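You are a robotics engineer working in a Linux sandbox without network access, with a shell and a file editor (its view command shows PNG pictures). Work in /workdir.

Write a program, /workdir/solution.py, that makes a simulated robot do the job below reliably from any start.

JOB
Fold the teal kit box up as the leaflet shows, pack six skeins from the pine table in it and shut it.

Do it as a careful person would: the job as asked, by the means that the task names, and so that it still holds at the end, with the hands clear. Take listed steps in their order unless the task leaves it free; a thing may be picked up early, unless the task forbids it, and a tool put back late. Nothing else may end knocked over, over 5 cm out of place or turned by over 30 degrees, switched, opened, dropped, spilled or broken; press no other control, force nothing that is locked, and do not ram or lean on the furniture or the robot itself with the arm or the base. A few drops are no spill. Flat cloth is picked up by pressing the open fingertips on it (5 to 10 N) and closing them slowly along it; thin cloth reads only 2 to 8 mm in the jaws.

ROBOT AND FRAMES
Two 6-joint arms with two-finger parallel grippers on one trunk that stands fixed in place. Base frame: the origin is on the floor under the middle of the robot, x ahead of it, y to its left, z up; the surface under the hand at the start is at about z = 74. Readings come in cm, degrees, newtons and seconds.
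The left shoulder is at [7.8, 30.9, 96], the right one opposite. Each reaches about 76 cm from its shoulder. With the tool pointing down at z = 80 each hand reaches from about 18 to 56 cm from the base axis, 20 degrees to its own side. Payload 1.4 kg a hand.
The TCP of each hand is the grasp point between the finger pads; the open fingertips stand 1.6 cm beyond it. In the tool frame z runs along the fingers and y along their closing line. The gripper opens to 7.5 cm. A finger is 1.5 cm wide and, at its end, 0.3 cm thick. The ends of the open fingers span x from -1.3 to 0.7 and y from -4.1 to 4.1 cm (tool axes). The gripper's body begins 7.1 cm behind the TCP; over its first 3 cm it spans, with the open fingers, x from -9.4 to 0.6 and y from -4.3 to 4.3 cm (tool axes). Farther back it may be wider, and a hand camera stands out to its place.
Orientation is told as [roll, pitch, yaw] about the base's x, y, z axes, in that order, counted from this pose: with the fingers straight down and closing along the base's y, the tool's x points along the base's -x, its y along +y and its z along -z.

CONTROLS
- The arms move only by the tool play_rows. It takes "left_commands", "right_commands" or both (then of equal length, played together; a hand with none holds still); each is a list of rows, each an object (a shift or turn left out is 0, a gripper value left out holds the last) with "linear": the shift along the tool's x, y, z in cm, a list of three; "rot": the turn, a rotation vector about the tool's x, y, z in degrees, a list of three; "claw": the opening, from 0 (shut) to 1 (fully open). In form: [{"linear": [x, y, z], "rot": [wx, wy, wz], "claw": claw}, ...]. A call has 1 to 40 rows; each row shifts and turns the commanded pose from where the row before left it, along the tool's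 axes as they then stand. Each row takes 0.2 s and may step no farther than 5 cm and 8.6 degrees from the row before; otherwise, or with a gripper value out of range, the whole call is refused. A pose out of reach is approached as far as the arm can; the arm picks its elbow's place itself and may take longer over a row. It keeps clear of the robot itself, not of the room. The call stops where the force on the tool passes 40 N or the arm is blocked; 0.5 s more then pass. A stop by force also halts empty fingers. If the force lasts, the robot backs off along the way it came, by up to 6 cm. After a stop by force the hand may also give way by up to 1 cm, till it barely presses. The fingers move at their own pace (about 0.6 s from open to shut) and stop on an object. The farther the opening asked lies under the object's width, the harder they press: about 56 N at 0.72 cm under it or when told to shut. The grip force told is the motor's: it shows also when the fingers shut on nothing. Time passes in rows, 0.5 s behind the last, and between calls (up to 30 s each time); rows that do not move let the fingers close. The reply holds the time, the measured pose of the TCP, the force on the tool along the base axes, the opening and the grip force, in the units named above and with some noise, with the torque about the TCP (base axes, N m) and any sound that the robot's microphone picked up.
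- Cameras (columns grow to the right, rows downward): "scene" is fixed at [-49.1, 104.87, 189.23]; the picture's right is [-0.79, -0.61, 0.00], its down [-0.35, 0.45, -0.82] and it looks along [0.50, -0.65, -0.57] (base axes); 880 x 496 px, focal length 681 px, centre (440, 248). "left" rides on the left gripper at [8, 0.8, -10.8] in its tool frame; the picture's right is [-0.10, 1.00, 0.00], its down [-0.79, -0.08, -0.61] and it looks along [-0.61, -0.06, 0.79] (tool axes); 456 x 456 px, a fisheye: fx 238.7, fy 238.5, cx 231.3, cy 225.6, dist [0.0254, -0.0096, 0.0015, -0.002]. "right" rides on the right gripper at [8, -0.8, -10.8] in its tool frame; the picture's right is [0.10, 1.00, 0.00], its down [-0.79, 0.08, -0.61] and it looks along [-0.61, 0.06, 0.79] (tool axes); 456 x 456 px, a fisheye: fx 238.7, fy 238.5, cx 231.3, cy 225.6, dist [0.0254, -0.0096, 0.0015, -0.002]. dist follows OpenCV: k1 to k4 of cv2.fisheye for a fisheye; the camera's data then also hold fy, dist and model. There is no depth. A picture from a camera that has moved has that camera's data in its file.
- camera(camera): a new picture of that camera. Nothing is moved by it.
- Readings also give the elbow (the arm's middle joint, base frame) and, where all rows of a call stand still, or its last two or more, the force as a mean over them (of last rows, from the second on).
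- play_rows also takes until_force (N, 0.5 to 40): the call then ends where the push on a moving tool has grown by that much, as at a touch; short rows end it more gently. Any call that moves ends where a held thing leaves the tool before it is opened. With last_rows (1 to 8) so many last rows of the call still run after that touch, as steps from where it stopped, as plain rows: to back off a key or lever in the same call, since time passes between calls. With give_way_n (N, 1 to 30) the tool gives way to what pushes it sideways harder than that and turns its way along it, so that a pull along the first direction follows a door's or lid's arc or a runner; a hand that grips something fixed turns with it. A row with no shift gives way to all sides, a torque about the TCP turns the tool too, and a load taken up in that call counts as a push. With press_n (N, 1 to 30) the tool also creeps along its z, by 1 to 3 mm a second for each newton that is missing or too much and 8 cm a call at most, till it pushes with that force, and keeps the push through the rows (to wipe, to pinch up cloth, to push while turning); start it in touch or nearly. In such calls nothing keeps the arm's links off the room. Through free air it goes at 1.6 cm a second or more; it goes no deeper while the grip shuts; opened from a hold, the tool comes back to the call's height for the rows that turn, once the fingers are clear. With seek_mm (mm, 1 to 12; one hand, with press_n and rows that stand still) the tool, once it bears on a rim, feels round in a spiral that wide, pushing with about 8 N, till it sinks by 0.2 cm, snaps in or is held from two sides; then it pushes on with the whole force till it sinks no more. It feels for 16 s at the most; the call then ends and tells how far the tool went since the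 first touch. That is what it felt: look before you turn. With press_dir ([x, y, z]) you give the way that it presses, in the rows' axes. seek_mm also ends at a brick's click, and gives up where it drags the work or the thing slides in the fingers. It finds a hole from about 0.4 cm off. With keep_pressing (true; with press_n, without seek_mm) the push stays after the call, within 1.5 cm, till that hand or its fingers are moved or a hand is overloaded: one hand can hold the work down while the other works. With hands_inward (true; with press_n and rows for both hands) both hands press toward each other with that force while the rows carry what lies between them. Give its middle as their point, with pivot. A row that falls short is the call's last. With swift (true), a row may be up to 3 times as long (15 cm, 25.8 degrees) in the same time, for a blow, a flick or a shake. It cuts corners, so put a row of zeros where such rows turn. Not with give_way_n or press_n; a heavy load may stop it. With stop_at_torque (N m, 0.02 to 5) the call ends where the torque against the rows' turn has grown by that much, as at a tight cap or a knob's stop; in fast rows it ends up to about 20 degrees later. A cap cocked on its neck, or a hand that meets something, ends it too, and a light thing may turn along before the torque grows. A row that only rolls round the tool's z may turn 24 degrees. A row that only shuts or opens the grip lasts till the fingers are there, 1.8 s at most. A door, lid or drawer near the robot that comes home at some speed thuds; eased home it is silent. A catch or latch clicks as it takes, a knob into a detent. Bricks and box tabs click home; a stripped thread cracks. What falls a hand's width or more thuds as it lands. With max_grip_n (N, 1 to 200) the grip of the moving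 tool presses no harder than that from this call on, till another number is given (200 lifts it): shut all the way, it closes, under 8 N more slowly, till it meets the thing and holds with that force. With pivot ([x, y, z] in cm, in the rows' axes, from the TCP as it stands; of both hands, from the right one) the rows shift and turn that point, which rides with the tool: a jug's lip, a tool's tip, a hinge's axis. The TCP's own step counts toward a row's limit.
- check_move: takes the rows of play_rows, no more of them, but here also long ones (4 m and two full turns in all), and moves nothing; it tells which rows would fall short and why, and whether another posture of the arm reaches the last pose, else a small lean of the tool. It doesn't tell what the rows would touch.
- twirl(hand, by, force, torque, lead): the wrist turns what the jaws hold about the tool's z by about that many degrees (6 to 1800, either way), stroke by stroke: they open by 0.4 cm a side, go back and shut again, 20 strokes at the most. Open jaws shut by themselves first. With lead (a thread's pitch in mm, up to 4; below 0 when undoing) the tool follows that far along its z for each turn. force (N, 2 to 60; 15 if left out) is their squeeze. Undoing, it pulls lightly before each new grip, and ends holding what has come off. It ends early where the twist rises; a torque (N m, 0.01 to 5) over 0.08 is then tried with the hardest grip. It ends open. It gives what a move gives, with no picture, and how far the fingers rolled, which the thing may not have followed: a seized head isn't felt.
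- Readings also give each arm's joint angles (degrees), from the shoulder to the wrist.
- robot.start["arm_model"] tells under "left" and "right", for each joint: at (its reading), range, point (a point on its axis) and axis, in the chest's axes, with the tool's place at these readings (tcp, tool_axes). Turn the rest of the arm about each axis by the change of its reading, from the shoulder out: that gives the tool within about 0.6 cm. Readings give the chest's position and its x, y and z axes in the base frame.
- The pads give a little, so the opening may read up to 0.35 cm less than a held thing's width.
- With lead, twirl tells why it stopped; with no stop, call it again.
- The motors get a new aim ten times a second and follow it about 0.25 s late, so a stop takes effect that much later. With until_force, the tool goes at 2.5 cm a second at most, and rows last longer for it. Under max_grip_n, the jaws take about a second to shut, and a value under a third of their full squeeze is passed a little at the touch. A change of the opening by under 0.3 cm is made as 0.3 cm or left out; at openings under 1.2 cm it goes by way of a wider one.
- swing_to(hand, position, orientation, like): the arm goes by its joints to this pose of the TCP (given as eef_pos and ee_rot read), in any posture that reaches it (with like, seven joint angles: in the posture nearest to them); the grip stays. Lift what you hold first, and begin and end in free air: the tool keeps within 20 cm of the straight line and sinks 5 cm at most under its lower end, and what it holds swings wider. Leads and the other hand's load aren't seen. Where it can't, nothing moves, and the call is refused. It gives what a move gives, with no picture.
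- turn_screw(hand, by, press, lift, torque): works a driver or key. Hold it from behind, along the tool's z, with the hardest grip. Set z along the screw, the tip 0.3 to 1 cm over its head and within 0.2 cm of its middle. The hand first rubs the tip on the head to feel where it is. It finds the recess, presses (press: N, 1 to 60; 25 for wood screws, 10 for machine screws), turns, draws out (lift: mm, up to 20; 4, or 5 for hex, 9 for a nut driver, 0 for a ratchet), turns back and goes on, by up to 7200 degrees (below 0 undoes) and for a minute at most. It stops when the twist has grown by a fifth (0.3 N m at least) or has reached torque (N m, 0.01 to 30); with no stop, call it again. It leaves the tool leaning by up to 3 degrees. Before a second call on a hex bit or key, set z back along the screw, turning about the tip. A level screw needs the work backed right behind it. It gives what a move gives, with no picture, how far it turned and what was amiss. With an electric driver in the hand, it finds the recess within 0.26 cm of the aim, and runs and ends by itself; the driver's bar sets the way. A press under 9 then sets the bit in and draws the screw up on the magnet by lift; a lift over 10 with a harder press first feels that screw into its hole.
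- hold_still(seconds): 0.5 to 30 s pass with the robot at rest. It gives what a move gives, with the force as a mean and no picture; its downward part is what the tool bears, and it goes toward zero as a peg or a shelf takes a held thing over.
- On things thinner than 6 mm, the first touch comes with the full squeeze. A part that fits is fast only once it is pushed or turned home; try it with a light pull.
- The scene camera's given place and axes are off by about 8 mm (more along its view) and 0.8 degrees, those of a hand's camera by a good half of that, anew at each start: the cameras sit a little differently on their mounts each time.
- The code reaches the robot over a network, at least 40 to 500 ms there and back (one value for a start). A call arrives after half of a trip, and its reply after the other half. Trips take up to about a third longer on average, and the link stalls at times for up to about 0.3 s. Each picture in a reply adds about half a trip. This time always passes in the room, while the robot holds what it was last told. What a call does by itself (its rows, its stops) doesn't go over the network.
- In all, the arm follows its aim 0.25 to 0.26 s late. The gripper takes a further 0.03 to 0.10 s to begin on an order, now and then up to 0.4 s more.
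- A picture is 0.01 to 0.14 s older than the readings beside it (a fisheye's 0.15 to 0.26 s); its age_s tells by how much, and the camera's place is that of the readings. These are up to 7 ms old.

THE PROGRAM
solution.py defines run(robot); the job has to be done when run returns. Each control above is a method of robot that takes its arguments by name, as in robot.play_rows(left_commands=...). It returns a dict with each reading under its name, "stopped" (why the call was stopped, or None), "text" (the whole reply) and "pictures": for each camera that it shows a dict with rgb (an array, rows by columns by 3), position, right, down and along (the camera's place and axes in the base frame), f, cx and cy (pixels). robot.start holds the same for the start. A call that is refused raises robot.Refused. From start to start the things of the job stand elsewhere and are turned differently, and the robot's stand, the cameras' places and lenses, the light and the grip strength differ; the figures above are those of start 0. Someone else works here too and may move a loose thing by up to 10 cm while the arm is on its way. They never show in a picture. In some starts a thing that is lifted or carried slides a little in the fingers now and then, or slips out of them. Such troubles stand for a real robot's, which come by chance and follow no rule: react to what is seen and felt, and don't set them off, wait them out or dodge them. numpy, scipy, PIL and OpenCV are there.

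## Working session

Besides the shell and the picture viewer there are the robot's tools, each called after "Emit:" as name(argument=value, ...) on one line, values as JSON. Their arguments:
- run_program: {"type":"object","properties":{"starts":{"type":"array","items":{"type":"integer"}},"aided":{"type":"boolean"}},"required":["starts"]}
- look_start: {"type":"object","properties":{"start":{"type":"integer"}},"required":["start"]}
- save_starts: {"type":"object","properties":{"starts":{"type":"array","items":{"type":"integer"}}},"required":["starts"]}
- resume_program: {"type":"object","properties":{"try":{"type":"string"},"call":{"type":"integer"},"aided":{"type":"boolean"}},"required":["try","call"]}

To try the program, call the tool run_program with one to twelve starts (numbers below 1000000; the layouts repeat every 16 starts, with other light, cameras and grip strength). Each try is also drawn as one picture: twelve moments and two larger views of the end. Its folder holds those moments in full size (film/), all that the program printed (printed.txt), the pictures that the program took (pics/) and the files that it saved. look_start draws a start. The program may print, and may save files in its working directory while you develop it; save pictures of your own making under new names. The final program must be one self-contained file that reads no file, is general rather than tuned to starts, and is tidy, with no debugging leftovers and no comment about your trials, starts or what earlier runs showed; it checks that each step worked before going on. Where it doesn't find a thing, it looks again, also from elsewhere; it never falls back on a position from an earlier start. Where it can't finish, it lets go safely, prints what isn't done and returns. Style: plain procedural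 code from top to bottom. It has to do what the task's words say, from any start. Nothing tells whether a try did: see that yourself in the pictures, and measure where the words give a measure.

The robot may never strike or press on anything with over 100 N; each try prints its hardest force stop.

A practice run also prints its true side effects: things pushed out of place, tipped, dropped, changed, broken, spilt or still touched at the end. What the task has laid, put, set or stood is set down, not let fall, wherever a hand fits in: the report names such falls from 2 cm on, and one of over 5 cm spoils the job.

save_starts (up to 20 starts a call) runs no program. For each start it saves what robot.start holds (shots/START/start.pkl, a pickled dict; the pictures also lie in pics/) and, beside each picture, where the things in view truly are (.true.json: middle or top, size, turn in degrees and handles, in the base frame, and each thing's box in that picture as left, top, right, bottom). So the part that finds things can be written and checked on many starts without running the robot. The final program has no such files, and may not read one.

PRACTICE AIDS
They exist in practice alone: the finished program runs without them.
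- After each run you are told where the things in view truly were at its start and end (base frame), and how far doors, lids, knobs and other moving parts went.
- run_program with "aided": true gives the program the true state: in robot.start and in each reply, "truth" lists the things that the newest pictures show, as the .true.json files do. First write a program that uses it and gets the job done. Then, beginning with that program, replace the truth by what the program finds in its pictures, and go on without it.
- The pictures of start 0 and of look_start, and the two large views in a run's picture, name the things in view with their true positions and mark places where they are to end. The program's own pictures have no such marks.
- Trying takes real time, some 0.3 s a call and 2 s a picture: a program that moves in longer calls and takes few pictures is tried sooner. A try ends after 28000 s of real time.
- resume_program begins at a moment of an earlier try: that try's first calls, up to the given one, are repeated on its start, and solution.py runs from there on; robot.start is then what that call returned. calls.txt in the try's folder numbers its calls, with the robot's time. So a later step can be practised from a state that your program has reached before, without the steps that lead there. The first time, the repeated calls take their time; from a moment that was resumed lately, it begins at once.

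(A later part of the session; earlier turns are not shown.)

```bash
cd /workdir; ls; ls dev; ls runs
```

```text
__pycache__
dev
pics
runs
shots
solution.py
start0
tmp
base.py
calfit.py
coll.py
dry.py
e1.py
e2.py
e3.py
e4.py
e5.py
e6.py
e7.py
e8.py
f1.py
f2.py
fitflat.py
geo.py
kfit.py
last.sh
log.txt
mk.sh
model.py
motion0.py
motion1.py
motion2.py
prof.py
shots.pkl
state_front.pkl
state_half.pkl
state_rolled.pkl
tips.py
v.sh
view.py
002_start7
003_start7
004_start7
005_start7
006_start7
007_start7
008_start7
009_start7
010_start7
011_start7
012_start7
013_start7
014_start7
015_start7
016_start7
017_start7
018_start7
019_start7
020_start7
021_start7
022_start7
023_start7
024_start7
025_start7
```

```bash
cd /workdir/dev; cat base.py model.py motion2.py
```

```text
import pickle, time
import numpy as np
import cv2
from scipy.spatial.transform import Rotation as Rot

HANDS = ('left', 'right')
DOWN = np.diag([-1., 1., -1.])
TABLE = 74.0
S = {}          # run state


def rot(axis, deg):
    axis = np.asarray(axis, float)
    return Rot.from_rotvec(axis / np.linalg.norm(axis) * deg, degrees=True).as_matrix()


def Rx(a): return rot([1, 0, 0], a)
def Ry(a): return rot([0, 1, 0], a)
def Rz(a): return rot([0, 0, 1], a)


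def frame(R=np.eye(3), p=(0, 0, 0)):
    T = np.eye(4)
    T[:3, :3] = R
    T[:3, 3] = p
    return T


def inv(T):
    return frame(T[:3, :3].T, -T[:3, :3].T @ T[:3, 3])


def apply(T, p):
    return np.asarray(p, float) @ T[:3, :3].T + T[:3, 3]


def rotvec(R):
    return Rot.from_matrix(R).as_rotvec(degrees=True)


def from_rotvec(v):
    return Rot.from_rotvec(v, degrees=True).as_matrix()


def read_pose(r, h):
    return frame(Rot.from_euler('xyz', r[h + '_ee_rot'], degrees=True).as_matrix() @ DOWN, r[h + '_eef_pos'])


def joints(r, h):
    return np.array(r[h + '_joint angles'], float)[[0, 1, 3, 4, 5, 6]]


def arm_of(start, h):
    m = start['arm_model'][h]
    k = [0, 1, 3, 4, 5, 6]
    chest = frame(np.array(start['chest axes']).T, start['chest position'])
    axes = np.array(m['axis'])[k] @ chest[:3, :3].T
    return dict(at=np.array(m['at'])[k], range=np.array(m['range'])[k], point=apply(chest, np.array(m['point'])[k]),
                axis=axes / np.linalg.norm(axes, axis=1)[:, None],
                tool=chest @ frame(Rot.from_matrix(np.array(m['tool_axes']).T).as_matrix(), m['tcp']))


def fk(arm, q, full=False):
    T = np.eye(4)
    pts, axs, Ts = [], [], []
    for a, p, d in zip(arm['axis'], arm['point'], np.radians(np.asarray(q) - arm['at'])):
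        pts.append(apply(T, p))
        axs.append(T[:3, :3] @ a)
        R = cv2.Rodrigues(a * d)[0]
        T = T @ frame(R, p - R @ p)
        Ts.append(T)
    T = T @ arm['tool']
    return (T, np.array(pts), np.array(axs)) if full else T


def jacobian(arm, q):
    T, pts, axs = fk(arm, q, True)
    return T, np.vstack([np.cross(axs, T[:3, 3] - pts).T, axs.T])


def ik(arm, goal, q=None, steps=60):
    q = np.array(arm['at'] if q is None else q, float)
    W = np.array([1, 1, 1, 20, 20, 20.])
    for _ in range(steps):
        T, J = jacobian(arm, q)
        e = np.r_[goal[:3, 3] - T[:3, 3], np.radians(rotvec(goal[:3, :3] @ T[:3, :3].T))] * W
        if np.linalg.norm(e) < 0.01:
            break
        J = J * W[:, None]
        dq = np.degrees(np.linalg.solve(J.T @ J + 0.5 * np.eye(6), J.T @ e))
        q = np.clip(q + dq * min(1, 20 / np.abs(dq).max()), arm['range'][:, 0], arm['range'][:, 1])
    return q, np.linalg.norm(e)


def blend(A, B, s):
    return frame(A[:3, :3] @ from_rotvec(rotvec(A[:3, :3].T @ B[:3, :3]) * s), A[:3, 3] + (B[:3, 3] - A[:3, 3]) * s)


def cam_frame(pic):
    return frame(Rot.from_matrix(np.array([pic['right'], pic['down'], pic['along']]).T).as_matrix(), pic['position'])


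def project(pic, P):
    """Pixels of points given in the camera's axes."""
    P = np.asarray(P, float)
    if 'dist' not in pic:
        return P[..., :2] / P[..., 2:] * pic['f'] + [pic['cx'], pic['cy']]
    r = np.hypot(P[..., 0], P[..., 1]) + 1e-9
    t = np.arctan2(r, P[..., 2])
    k = pic['dist']
    td = t * (1 + k[0] * t**2 + k[1] * t**4 + k[2] * t**6 + k[3] * t**8)
    return P[..., :2] * (td / r)[..., None] * [pic['f'], pic['fy']] + [pic['cx'], pic['cy']]


def rays(pic, uv):
    """Unit rays in the camera's axes."""
    uv = np.asarray(uv, float)
    xy = (uv - [pic['cx'], pic['cy']]) / [pic['f'], pic.get('fy', pic['f'])]
    if 'dist' not in pic:
        d = np.concatenate([xy, np.ones_like(xy[..., :1])], -1)
        return d / np.linalg.norm(d, axis=-1, keepdims=True)
    td = np.linalg.norm(xy, axis=-1) + 1e-9
    k, t = pic['dist'], td.copy()
    for _ in range(6):
        t = td / (1 + k[0] * t**2 + k[1] * t**4 + k[2] * t**6 + k[3] * t**8)
    return np.concatenate([xy * (np.sin(t) / td)[..., None], np.cos(t)[..., None]], -1)


# ---------------------------------------------------------------- the card
# Box axes: origin on the table under the middle of the floor panel, x toward the lid, y to the left.
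CARD = 0.25


def mirrored(half):
    return half + [(x, -y) for x, y in half[::-1]]


def panel_table():
    """name -> (parent, point on the crease, way from the crease into the panel, outline)."""
    P = {'floor': (None, None, None, mirrored([(-6.9, 9.65), (6.9, 9.65)])),
         'front': ('floor', (-6.9, 0), (-1, 0), mirrored([(-11.6, 9.65), (-6.9, 9.65)])),
         'rim': ('front', (-11.6, 0), (-1, 0), mirrored([(-12.3, 9.35), (-11.6, 9.35)])),
         'inner': ('rim', (-12.3, 0), (-1, 0), mirrored([(-16.75, 3.65), (-17.0, 3.8), (-17.0, 6.8), (-16.75, 6.95), (-16.75, 9.2), (-12.3, 9.35)])),
         'back': ('floor', (6.9, 0), (1, 0), mirrored([(6.9, 9.65), (11.6, 9.65)])),
         'lid': ('back', (11.6, 0), (1, 0), mirrored([(11.6, 9.3), (24.4, 9.3)])),
         'flap': ('lid', (24.4, 0), (1, 0), mirrored([(24.4, 8.7), (28.2, 7.6)]))}
    for s, n in ((1, 'L'), (-1, 'R')):
        def side(points):
            return [(x, s * y) for x, y in points][::s]
        P['side' + n] = ('floor', (0, 9.65 * s), (0, s), side([(-6.55, 14.35), (6.55, 14.35), (6.55, 9.65), (-6.55, 9.65)]))
        P['fear' + n] = ('side' + n, (-6.55, 0), (-1, 0), side([(-12.4, 13.2), (-10.8, 14.2), (-6.55, 14.2), (-6.55, 9.95), (-12.4, 9.95)]))
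        P['bear' + n] = ('side' + n, (6.55, 0), (1, 0), side([(6.55, 14.2), (10.3, 14.2), (11.9, 13.2), (11.9, 9.95), (6.55, 9.95)]))
        P['wing' + n] = ('lid', (0, 9.3 * s), (0, s), side([(12.3, 9.3), (12.3, 9.8), (13.6, 11.4), (16.4, 13.1), (22.3, 13.1), (23.8, 9.7), (23.8, 9.3)]))
    return P


PANELS = panel_table()
CREASES = [n for n in PANELS if n != 'floor']
SLOTS = [[(-6.6, 3.45), (-6.05, 3.45), (-6.05, 7.15), (-6.6, 7.15)], [(-6.6, -7.15), (-6.05, -7.15), (-6.05, -3.45), (-6.6, -3.45)]]


def panel_frames(angles):
    """name -> the transform that takes the flat blank's points to where that panel has them now."""
    F = {'floor': np.eye(4)}
    for n in CREASES:
        parent, at, way, _ = PANELS[n]
        R = cv2.Rodrigues(np.array([way[1], -way[0], 0.]) * np.radians(angles.get(n, 0.)))[0]
        c = np.array([at[0], at[1], CARD / 2])
        F[n] = F[parent] @ frame(R, c - R @ c)
    return F

TIP = np.array([0, 0, 1.6])
CAL7 = {'left': ([-0.09, 0.69, -0.17, -0.1, 0.57, -1.6], [0.43, 0.06, 0.09, 0.54, -0.6, -0.65]),
        'right': ([-1.28, 1.05, -0.26, 0.96, -1.45, -2.67], [0.04, 0.05, -0.05, -0.37, 0.0, -0.13])}
NAMES = {'right side': 'sideR', 'left side': 'sideL', 'right front ear': 'fearR', 'left front ear': 'fearL', 'right back ear': 'bearR',
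         'left back ear': 'bearL', 'front wall': 'front', 'wall top': 'rim', 'inner wall': 'inner', 'back wall': 'back', 'lid': 'lid',
         'lid flap': 'flap', 'left lid wing': 'wingL', 'right lid wing': 'wingR'}


def log(*a):
    with open('/dev/null' if S.get('dry') else 'log.txt', 'a') as f:
        print(*[np.round(x, 2).tolist() if isinstance(x, (np.ndarray, float)) else x for x in a], file=None if S.get('dry') else f)


def begin(robot):
    r = robot.start
    S.update(robot=robot, r=r, cmd={h: read_pose(r, h) for h in HANDS}, shots=[], calls=0, ang={})
    if 'arm_model' in r:
        S['arm'] = {h: arm_of(r, h) for h in HANDS}
    else:
        S['arm'] = pickle.load(open('/workdir/runs/003_start7/shots.pkl', 'rb'))['arm']
    S['off'] = {h: np.array(CAL7[h][0]) for h in HANDS}
    S.update(aim={}, q={}, slack={})
    resync()
    S['box'] = frame(Rz(1.75), [38.8, 3.0, 74.0])
    S['stage'] = ''
    if r['time'] > 0:
        import glob
        for f in sorted(glob.glob('/workdir/runs/*/state_*.pkl'))[::-1]:
            d = pickle.load(open(f, 'rb'))
            if abs(d['r']['time'] - r['time']) < 1.5 and np.allclose(d['r']['left_eef_pos'], r['left_eef_pos'], atol=.1) and np.allclose(d['r']['right_eef_pos'], r['right_eef_pos'], atol=.1):
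                S.update(d); log('resumed', f); break
        else:
            log('NO STATE')
    truth(r)


def mark(tag):
    S['stage'] = tag
    if S.get('dry'): return log('MARK', tag, S['calls'])
    log('MARK', tag, 'call', S['calls'], 'time', S['r']['time'])
    pickle.dump({k: v for k, v in S.items() if k not in ('robot', 'shots')}, open(f'state_{tag}.pkl', 'wb'))


def truth(r):
    seen = {}
    for t in r.get('truth', []):
        if t['name'] == 'teal kit box':
            S['tbox'] = t['centre'] + [t['yaw'] + 90, t['tilt']]
        elif t['name'][13:] in NAMES:
            seen[NAMES[t['name'][13:]]] = t['now']
    S['ang'].update(seen)
    S['seen'] = seen
    return seen


def rebox():
    x, y, z, a, tilt = S['tbox']
    S['box'] = frame(Rz(a), [x, y, 74])


def true_pose(h):
    q, arm = joints(S['r'], h), S['arm'][h]
    return read_pose(S['r'], h) @ inv(fk(arm, q)) @ fk(arm, q + S['off'][h])


def tip(h):
    return apply(inv(S['box']) @ true_pose(h), TIP + [0, S['aim'][h]['y'], 0])


def say(tag='', hands=HANDS):
    if S.get('dry'): return
    r = S['r']
    log(f"{S['calls']}", tag, *[f"{h[0]} {' '.join('%.2f' % v for v in tip(h))} F{' '.join('%.1f' % v for v in felt(h))} o{r[h + '_opening']:.1f}" for h in hands],
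        'box', *S.get('tbox'), '|', ' '.join(f'{k}={v:.0f}' for k, v in sorted(S['ang'].items()) if abs(v) > .6 and k in S['seen']))


STIFF = np.array([80., 80, 80, 10, 10, 10])
DRAG = np.array([.2, .65, .45, .3, .33, .3])


def at(p, head=0., lean=0., spin=0., gap=0., finger=0, push=(0, 0, 0), R=None, tilt=0.):
    """Waypoint in box axes: a fingertip at p, fingers leaning by `lean` toward `head`, jaws `gap` apart, pushing with `push` N."""
    R = Rz(head) @ Ry(-lean) @ Rz(spin) @ DOWN @ Ry(tilt) if R is None else R
    B = S['box']
    return dict(T=B @ frame(R, p) @ frame(p=[0, -finger * gap / 2, 0]), gap=gap, y=finger * gap / 2, push=B[:3, :3] @ np.array(push, float))


def between(a, b, s):
    return {k: blend(a[k], b[k], s) if k == 'T' else a[k] + (b[k] - a[k]) * s for k in a}


def command_for(h, w):
    arm = S['arm'][h]
    q, e = ik(arm, w['T'] @ frame(p=-TIP), S['q'][h])
    if e > .3 and S.get('said') != S['calls']:
        S['said'] = S['calls']; log('UNREACHABLE', S['calls'] + 1, h, apply(inv(S['box']), w['T'][:3, 3]), q.round(), e)
    S['slack'][h] = np.clip(S['slack'][h] + (q - S['q'][h]) * 2, -DRAG, DRAG)
    S['q'][h] = q
    _, pts, axs = fk(arm, q, True)
    torque = np.cross(axs, apply(w['T'], [0, w['y'], 0]) - pts) @ w['push'] / 100
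    return fk(arm, q - S['off'][h] + S['slack'][h] + np.degrees(torque / STIFF))


def play(paths, **opts):
    n = max(len(p) for p in paths.values())
    steps, worst = [], {}
    last = dict(S['cmd'])
    for k in range(n):
        ws = {h: p[min(k, len(p) - 1)] for h, p in paths.items()}
        G = {h: command_for(h, w) for h, w in ws.items()}
        if S.get('dry'):
            for key, v in clearance(S['q'], {h: ws.get(h, S['aim'][h])['gap'] for h in HANDS}).items():
                worst[key] = min(worst.get(key, v), v)
        m = max(int(np.linalg.norm(rotvec(last[h][:3, :3].T @ G[h][:3, :3])) / 8.4) + 1 for h in G)
        steps += [{h: (blend(last[h], G[h], (i + 1) / m), ws[h]) for h in G} for i in range(m)]
        last = G
    bad = [f'{k} {v[0]:.1f} {v[1]}' for k, v in worst.items() if v[0] < (3.5 if k == 'hands' else 4.5 if k[0] == 'p' else 3)]
    if bad: log('TIGHT', S['calls'] + 1, *bad)
    for i in range(0, len(steps), 40):
        args = {h + '_commands': [] for h in paths}
        for step in steps[i:i + 40]:
            for h, (G, w) in step.items():
                D = inv(S['cmd'][h]) @ G
                args[h + '_commands'].append({'linear': D[:3, 3].tolist(), 'rot': rotvec(D[:3, :3]).tolist(), 'claw': float(np.clip(w['gap'] / 7.5, 0, 1))})
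                S['cmd'][h], S['aim'][h] = G, w
        r = S['r'] = S['robot'].play_rows(**args, **opts)
        S['calls'] += 1
        truth(r)
        extra = [l for l in r['text'].split('\n') if not l.startswith(('time', 'left_', 'right_', 'chest', 'left joints', 'right joints', 'stops so', 'stopped in'))]
        if any(extra): log('TEXT', extra)
        if r['stopped'] or 'out of reach' in r['text']:
            log('STOPPED', r['stopped'])
            resync()
            break
    return r


def resync():
    for h in HANDS:
        S['cmd'][h] = read_pose(S['r'], h)
        S['q'][h] = joints(S['r'], h) + S['off'][h]
        S['slack'][h] = np.zeros(6)
        S['aim'][h] = dict(T=true_pose(h) @ frame(p=TIP), gap=S['aim'].get(h, {}).get('gap', S['r'][h + '_opening']), y=0., push=np.zeros(3))


def move(left=None, right=None, speed=15., **opts):
    goals = {h: (g if isinstance(g, list) else [g]) for h, g in (('left', left), ('right', right)) if g is not None}
    paths = {h: [] for h in goals}
    now = {h: S['aim'][h] for h in goals}
    for k in range(max(len(g) for g in goals.values())):
        to = {h: g[min(k, len(g) - 1)] for h, g in goals.items()}
        n = 1
        for h in goals:
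            D = inv(now[h]['T']) @ to[h]['T']
            n = max(n, np.linalg.norm(D[:3, 3]) / (speed * .2), np.linalg.norm(rotvec(D[:3, :3])) / min(7.5, speed * .8),
                    np.linalg.norm(now[h]['push'] - to[h]['push']) / 5, abs(now[h]['gap'] - to[h]['gap']) / 2.5)
        n = int(np.ceil(n))
        for h in goals:
            paths[h] += [between(now[h], to[h], (i + 1) / n) for i in range(n)]
        now = to
    return play(paths, **opts)


def felt(h):
    """Force that the fingertip exerts, from the joints' give (box axes)."""
    arm = S['arm'][h]
    q = ik(arm, read_pose(S['r'], h), joints(S['r'], h))[0]
    give = ik(arm, S['cmd'][h], q)[0] - q
    T, pts, axs = fk(arm, q, True)
    J = np.cross(axs, apply(T, TIP + [0, S['aim'][h]['y'], 0]) - pts) / 100
    A = np.degrees(J / STIFF[:, None]) / DRAG[:, None]
    return S['box'][:3, :3].T @ np.linalg.lstsq(A, (give - S['slack'][h] * .7) / DRAG, rcond=None)[0]


def shot(cam, tag=''):
    if S.get('dry'): S['calls'] += 1; return
    r = S['robot'].camera(camera=cam)
    S['calls'] += 1
    pic = r['pictures'][cam]
    truth(r)
    S['shots'].append(dict(cam=cam, tag=tag, pic=pic, truth=r.get('truth'), ang=dict(S['ang']), tbox=S.get('tbox'),
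                           r={k: v for k, v in S['r'].items() if k not in ('pictures', 'truth')}, cmd=dict(S['cmd'])))
    pickle.dump(dict(shots=S['shots'], arm=S.get('arm')), open('shots.pkl', 'wb'))
    return pic
```

```bash
cd /workdir/dev; cat f1.py f2.py e7.py e8.py mk.sh dry.py coll.py last.sh v.sh
```

```text
HAND = {1: 'left', -1: 'right'}
def sind(a): return np.sin(np.radians(a))
def cosd(a): return np.cos(np.radians(a))
def go(s, ws, **k): return move(**{HAND[s]: ws}, **k)
def mat(s, p, head=0., lean=0., spin=0., gap=0., finger=0, push=(0, 0, 0), tilt=0.):
    """As at(), told for the left hand and mirrored for the right."""
    m = np.array([1, s, 1])
    return at(np.array(p) * m, head * s, lean, spin * s, gap, finger * s, np.array(push) * m, tilt=tilt)
def park(s): go(s, mat(s, [-4, 22, 16], -90, 10, 90, 7.5))
def hold(s, x, y, force=22, head=-90, lean=30, spin=90, brace=(0, 0)):
    w = lambda z, f=0, k=0: mat(s, [x, y, z], head, lean, spin, push=(k * brace[0], k * brace[1], -f))
    go(s, w(10)); go(s, [w(1), w(-.2, 3), w(-.2, force), w(-.2, force, 1)], speed=8)
    S['hold' + HAND[s]] = [w(-.2), w(10)]
def unhold(s): go(s, S['hold' + HAND[s]])

def fold_side(s, top=136):
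    H = [HAND[s]]
    t = lambda p, lean, f=(0, 0, 0): mat(s, p, -90, lean, 90, 7.5, 1, f)
    arc = lambda a, r=4.7: np.array([0, 9.65 + r * cosd(a), r * sind(a)])
    z0 = np.array([0, -.3, -.42])
    go(s, [t([0, 15.5, 8], 8), t([0, 15.5, 1.5], 8)])
    go(s, [t([0, 15.2, -.4], 8, [0, 0, -2]), t(arc(0) + z0, 8, [0, -2, -2]), t(arc(0) + z0, 8, [0, -9, -1])], speed=5); say('edge', H)
    go(s, [t(arc(5) + z0, 8, [0, -10, 2.5]), t(arc(24) + z0, 8, [0, -10, 2.5])], speed=8); say('lift', H)
    go(s, [t(arc(10) + z0, 8, [0, -4, 1]), t([0, 15.5, .5], 20), t([0, 15.5, 0], 40)]); say('rest', H)
    go(s, [t([0, 15.2, -.4], 40, [0, 0, -1.5]), t([0, 13.3, -.4], 40, [0, -4, -1])], speed=5); say('under', H)
    f = lambda a, n, u: [0, -(n * cosd(a) + u * sind(a)), -n * sind(a) + u * cosd(a)]
    w = lambda a, r, n, u: t(arc(a, r) + [0, 0, -.3], 40, f(a, n, u))
    go(s, [w(20, 4.3, 4, 3.5), w(35, 4.1, 3, 4), w(50, 3.7, 2, 4)] + [w(a, 3.7, 0, 4) for a in np.linspace(65, top, 6)], speed=8); wait(6); say('top', H)
    go(s, [w(a, 3.7, 0, 0) for a in (top - 20, top - 40, 70)] + [t([0, 13, 9], 20)], speed=10); say('free', H)


def wait(n):
    S['r'] = S['robot'].hold_still(seconds=n); truth(S['r']); S['calls'] += 1

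def fold_ear(s, e, top, first=35):
    """e = -1 front, +1 back."""
    H = [HAND[s]]
    def w(a, gap=0., z=2.5, off=0.):
        d = np.array([e * cosd(a), -sind(a), 0]); n = np.array([-e * sind(a), -cosd(a), 0])
        return mat(s, np.array([e * 6.55, 9.75, z]) + 3.2 * d - off * n, 0, 0, np.degrees(np.arctan2(d[1], d[0])), gap)
    a0 = first if e < 0 else 0
    off = 3.2 * sind(a0) * .7
    go(s, [w(a0, 5.5, 8, off), w(a0, 5.5, 2.5, off)]); say('down', H)
    go(s, [w(a0), w(a0)], speed=5, max_grip_n=20); say('pinch', H)
    go(s, [w(a) for a in np.linspace(a0, top, 10)], speed=8); wait(6); say('top', H)
    go(s, [w(a) for a in np.linspace(top, top * .6, 5)], speed=8)
    go(s, [w(top * .6, 3), w(top * .6, 3, 8)], speed=10); say('free', H)

def lift_front(s, y=3):
    H = [HAND[s]]
    t = lambda x, z, f=(0, 0), lean=8, gap=7.5: mat(s, [x, y, z], 0, lean, -90, gap, -1, [f[0], 0, f[1]], np.interp(z, [4, 8], [0, -10]))
    go(s, [t(-13, 8), t(-14, 2.5), t(-17.6, 1.5)]); shot(H[0], 'edge')
    go(s, [t(-17.4, -.3, (0, -4)), t(-16.6, -.3, (2, -4)), t(-16.6, -.3, (8, -2))], speed=5); say('edge', H)
    def w(a, n, u=3):
        return t(-6.9 - 9.6 * cosd(a), 9.6 * sind(a) - .3, (n * cosd(a) + u * sind(a), u * cosd(a) - n * sind(a)), gap=np.interp(a, [30, 60], [7.5, 3]))
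    for a, n, u in ((12, 8, 1.5), (25, 8, 2.5), (40, 8, 2.5), (55, 7, 2.5), (70, 6, 2.5), (90, 5, 2.5)):
        go(s, [w(a - 7, n, u), w(a, n, u)], speed=8); say(a, H)
    shot(H[0], 'up')
    wait(4)
    go(s, [w(75, 0, 0), t(-13, 8, gap=3), t(-13, 13, gap=3)]); say('free', H)

def roll_front(s, y=3):
    H = [HAND[s]]
    t = lambda x, z, f=(0, 0), gap=4.5, lean=0: mat(s, [x, y, z], 0, lean, -90, gap, 1, [f[0], 0, f[1]], -10)
    go(s, [t(-14.3, 11, gap=0), t(-14.3, 5.5, gap=0)])
    go(s, [t(-12, 6.6, (1.5, 0), 0), t(-9.5, 7.8, (2, 0), 2), t(-7, 8.2, (2, 0), 4.5)], speed=8); say('push', H)
    w = lambda a, u=4.5, gap=4.5, r=3.7: t(-6.7 + r * sind(a), 4.8 + r * cosd(a), (u * cosd(a), -u * sind(a)), gap)
    for a in (20, 45, 70, 90):
        go(s, [w(a - 10), w(a)], speed=6); say(a, H)
    shot(H[0], 'flat'); shot(HAND[-s], 'flat'); mark('half')
    go(s, t(-3.1, 3.6, (0, -4), 4.6), speed=6); say('down', H)
    go(s, t(-3.6, 2.4, (0, -4), 3.6), speed=6); say('down', H); shot(H[0], 'down')
    go(s, t(-4.0, 1.3, (0, -2), 3.1), speed=6); say('down', H)
    go(s, [t(-5.0, 1.3, (0, 0), 2.1), t(-6.5, 1.3, (0, 0), 0)], speed=3, max_grip_n=40); wait(2); say('shut', H); shot(H[0], 'shut')
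    go(s, t(-5.0, 1.3, (0, 0), 3.1), speed=3); wait(1); say('open', H)
    go(s, t(-5.0, 12, (0, 0), 3.1)); say('free', H); shot(H[0], 'free')

def grip(s, gap, force=200):
    S['r'] = S['robot'].play_rows(**{HAND[s] + '_commands': [{'claw': gap / 7.5}]}, max_grip_n=force); truth(S['r']); S['calls'] += 1
    S['aim'][HAND[s]] = dict(S['aim'][HAND[s]], gap=gap)

def turned(w, axis, deg, about, push=None):
    B = S['box']; R = rot(axis, deg); c = np.array(about, float)
    return dict(w, T=B @ frame(R, c - R @ c) @ inv(B) @ w['T'], push=w['push'] if push is None else B[:3, :3] @ np.array(push, float))

def tip_forward(s, top=45):
    H = [HAND[s]]
    w = lambda z, gap: mat(s, [1, 9.85, z], 0, 0, 0, gap, tilt=20)
    go(s, [w(10, 4), w(1.8, 4)]); grip(s, 0); say('pinch', H)
    p = w(1.8, 0)
    for a in np.linspace(0, top, 4)[1:]:
        go(s, [turned(p, [0, 1, 0], -b, [-6.9, 0, 0], [0, 0, -min(b / 3, 6)]) for b in (a - 8, a)], speed=8); say(a, H)
    wait(5); say('top', H); shot(HAND[-s]); shot('scene')
    go(s, [turned(p, [0, 1, 0], -b, [-6.9, 0, 0]) for b in np.linspace(top, 0, 6)], speed=8); say('back', H)
    grip(s, 4); go(s, w(10, 4)); say('free', H); shot(HAND[-s])

def push_front(s, y=3):
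    H = [HAND[s]]
    t = lambda x, z, f=(0, 0), lean=8, gap=3: mat(s, [x, y, z], 0, lean, -90, gap, -1, [f[0], 0, f[1]], np.interp(z, [2, 6], [0, -10]))
    def w(a, n, u=3, r=9.6):
        return t(-6.9 - r * cosd(a), r * sind(a) - 2, (n * cosd(a) + u * sind(a), u * cosd(a) - n * sind(a)))
    go(s, [t(-16.4, 6, lean=4), t(-16.4, 2.3, lean=4)])
    for a, n, u in ((30, 3, 1), (45, 3, 2.5), (60, 2, 2.5), (75, 1, 2.5), (90, 0, 3)):
        go(s, [w(a - 7, n, u), w(a, n, u)], speed=8); say(a, H)
    wait(4); shot(H[0], 'up')
    go(s, [w(75, 0, 0), t(-13, 8), t(-12, 13)]); say('free', H)

def crease_rim(s, y=2, top=118):
    H = [HAND[s]]
    def w(front, way, gap=0., f=(0, 0), r=3.2):
        return mat(s, [-6.9 - 4.7 * cosd(front) - r * cosd(way), y, .13 + 4.7 * sind(front) + r * sind(way)], 0, 90 - way, -90, gap, 0, [f[0], 0, f[1]])
    t = lambda x, z: mat(s, [x, y, z], 0, 0, -90, 7.5, -1)
    go(s, [t(-14.3, 12), t(-14.3, 6.2)]); go(s, [t(-13, 6.2), w(65, 85, 3)], speed=6); grip(s, 0); say('pinch', H)
    go(s, [w(55, 90, 0, (0, -3)), w(35, 95, 0, (0, -5))], speed=8); say('', H)
    go(s, [w(8, 100, 0, (0, -6)), w(5, top, 0, (0, -6))], speed=8); say('', H); wait(5); shot(HAND[-s])
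    go(s, [w(25, top), w(55, 115)], speed=8); say('', H)
    grip(s, 4); go(s, [w(55, 110, 4, r=5), mat(s, [-9, y, 11], 0, 0, -90, 4)]); say('free', H); shot(HAND[-s])

def roll_front(s, y=3):
    H = [HAND[s]]
    t = lambda x, z, f=(0, 0), gap=4.5, lean=0: mat(s, [x, y, z], 0, lean, -90, gap, 1, [f[0], 0, f[1]], -10)
    def w(front, way, u, gap=4.5, r=3.9):
        return t(-6.9 - 4.7 * cosd(front) - r * cosd(way) - .3 * sind(way), .13 + 4.7 * sind(front) + r * sind(way) - .1 * cosd(way), (u * sind(way), u * cosd(way)), gap)
    go(s, [t(-12, 11, gap=2), t(-12, 7, gap=2)])
    for a in ((55, 115, 1), (70, 138, 2), (82, 160, 3), (86, 180, 3.5)):
        go(s, w(*a), speed=6); say(a, H)
    shot(H[0], 'flat'); shot(HAND[-s], 'flat'); mark('half')
    go(s, t(-3.1, 3.6, (0, -4), 4.3), speed=6); say('down', H)
    go(s, t(-3.6, 2.4, (0, -4), 3.5), speed=6); say('down', H); shot(H[0], 'down')
    go(s, t(-4.0, 1.3, (0, -2), 3.1), speed=6); say('down', H)
    go(s, [t(-5.0, 1.3, (0, 0), 2.1), t(-6.3, 1.3, (0, 0), .7)], speed=3); grip(s, 0); wait(2); say('shut', H); shot(H[0], 'shut')
    go(s, t(-5.0, 1.3, (0, 0), 3.1), speed=3); wait(1); say('open', H)
    go(s, t(-5.0, 12, (0, 0), 3.1)); say('free', H); shot(H[0], 'free')

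def run(robot):
    begin(robot)
    hold(1, 0, 4); fold_side(-1); unhold(1); park(1)
    hold(-1, 0, 3); fold_side(1); unhold(-1); mark('sides')
    hold(-1, 4, 3, 12); fold_ear(1, -1, 140); shot('left'); shot('right'); unhold(-1); park(-1)
    hold(1, 4, 3, 12); fold_ear(-1, -1, 140); shot('right'); mark('ears')

def run(robot):
    begin(robot)
    unhold(1); go(1, mat(1, [2, 20, 10], -90, 35, 40))
    crease_rim(-1); rebox(); mark('creased')
    go(-1, mat(-1, [-11, 3, 12], 0, 0, -90, 2, 1, tilt=-10))
    hold(1, 3.5, 3.5, 15, -90, 35, 75)
    roll_front(-1, 3); mark('rolled')
#!/bin/bash
cd /workdir/dev; cat base.py model.py motion2.py "$@" > ../solution.py; python3 -m py_compile ../solution.py
import sys
exec(open('/workdir/solution.py').read()+open('/workdir/dev/coll.py').read())
st=pickle.load(open('/workdir/shots/7/start.pkl','rb'))
S['dry']=True
if len(sys.argv)>1:
    d=pickle.load(open(sys.argv[1],'rb')); rb=Dry(st); st2=dict(d['r']); st2.pop('arm_model',None)
    rb.start=st2; rb.r=dict(st2,text='',stopped=None); rb.T=dict(d['cmd'])
    run(rb)
else: run(Dry(st))
# dev only: sphere model of the arms, clearance logging and a dry robot
def hand_spheres(gap):
    out = []
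    for d in (0.15, 1, 2, 3, 4, 5.2, 6.5, 7.5):
        t = np.interp(d, [0, 2, 4, 5.5, 8], [.3, .7, 1.4, 2.6, 2.7]); w = np.interp(d, [0, 2, 4, 6, 7, 8], [1.4, 3, 5, 8.5, 10, 10])
        for x in np.linspace(.7 - t / 2, .7 - w + t / 2, 5):
            out += [(x, s * (gap / 2 + t / 2), 1.6 - d, t / 2, 0) for s in (1, -1)]
    out += [(x, y, -8.4, 1.3, 1) for x in np.linspace(-8.1, -.7, 5) for y in (-3, -1, 1, 3)]
    out += [(-4.4, 0, z, 3., 1) for z in (-11, -13, -15, -17, -19)]
    out += [(x, 0, -11.5, 1.2, 2) for x in (0, 2, 4, 6)] + [(9, 0, -12.2, 2.9, 2)]
    return np.array(out)
def spheres(h, q, gap):
    T, p, a = fk(S['arm'][h], q, True)
    H = hand_spheres(gap); H[:, :3] = apply(T, H[:, :3])
    w = apply(T, [-4.4, 0, 0]); w = w + T[:3, 2] * ((p[4] - w) @ T[:3, 2])
    c = lambda i: p[i] + a[i] * ((w - p[i]) @ a[i])
    out5 = a[4] * np.sign(a[4] @ (p[4] - w))
    more = [np.r_[w + out5 * d, 3.3, 3] for d in (0, 4, 6.5)] + [np.r_[c(3) + (c(2) - c(3)) * s, 3.8, 4] for s in np.linspace(0, 1, 8)]
    return np.r_[H, more]
PART = ['finger', 'body', 'cam', 'j5', 'forearm']
def clearance(qs, gaps):
    A, B = [spheres(h, qs[h], gaps[h]) for h in HANDS]
    D = np.linalg.norm(A[:, None, :3] - B[None, :, :3], axis=2) - A[:, None, 3] - B[None, :, 3]
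    i, j = np.unravel_index(D.argmin(), D.shape)
    out = {'hands': (D.min(), PART[int(A[i, 4])] + '/' + PART[int(B[j, 4])])}
    for h, X in zip(HANDS, (A, B)):
        X = X[X[:, 4] > 0]; z = X[:, 2] - X[:, 3] - TABLE
        out['table' + h[0]] = (z.min(), PART[int(X[z.argmin(), 4])])
    for h, X in zip(HANDS, (A, B)):
        d = np.linalg.norm(np.maximum(np.abs(X[:, :3] - [PLAT[0] - 15, 0, PLAT[1] - 2.5]) - [15, 38, 2.5], 0), axis=1) - X[:, 3]
        out['plat' + h[0]] = (d.min(), PART[int(X[d.argmin(), 4])])
    return out
PLAT = (15., 90.)
class Dry:
    def __init__(s, start):
        s.start = start; s.r = dict(start); s.arm = {h: arm_of(start, h) for h in HANDS}
        s.T = {h: read_pose(start, h) for h in HANDS}; s.q = {h: joints(start, h) for h in HANDS}
        s.r.update(text='', stopped=None)
    def play_rows(s, **k):
        s.r = dict(s.r)
        for h in HANDS:
            for row in k.get(h + '_commands', []):
                s.T[h] = s.T[h] @ frame(from_rotvec(row.get('rot', [0, 0, 0])), row.get('linear', [0, 0, 0])); s.r[h + '_opening'] = row['claw'] * 7.5
            s.q[h] = ik(s.arm[h], s.T[h], S['q'][h])[0]
            s.r[h + '_eef_pos'] = s.T[h][:3, 3]; s.r[h + '_ee_rot'] = Rot.from_matrix(s.T[h][:3, :3] @ DOWN).as_euler('xyz', degrees=True)
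            s.r[h + '_joint angles'] = np.insert(s.q[h], 2, 0)
        return s.r
    def hold_still(s, **k): return s.r
    def camera(s, camera): return dict(s.r, pictures={camera: None})
#!/bin/bash
d=$(ls -d /workdir/runs/* | sort -V | tail -1); echo $d; cat $d/log.txt | cut -c1-${1:-230}
#!/bin/bash
# latest run's shots: v.sh "[idx]" cols scale
n=$(ls -d /workdir/runs/* | sort -V | tail -1 | xargs basename | cut -d_ -f1); python3 /workdir/dev/view.py $((10#$n)) "${1:-range(8)}" ${2:-4} ${3:-.9}
```

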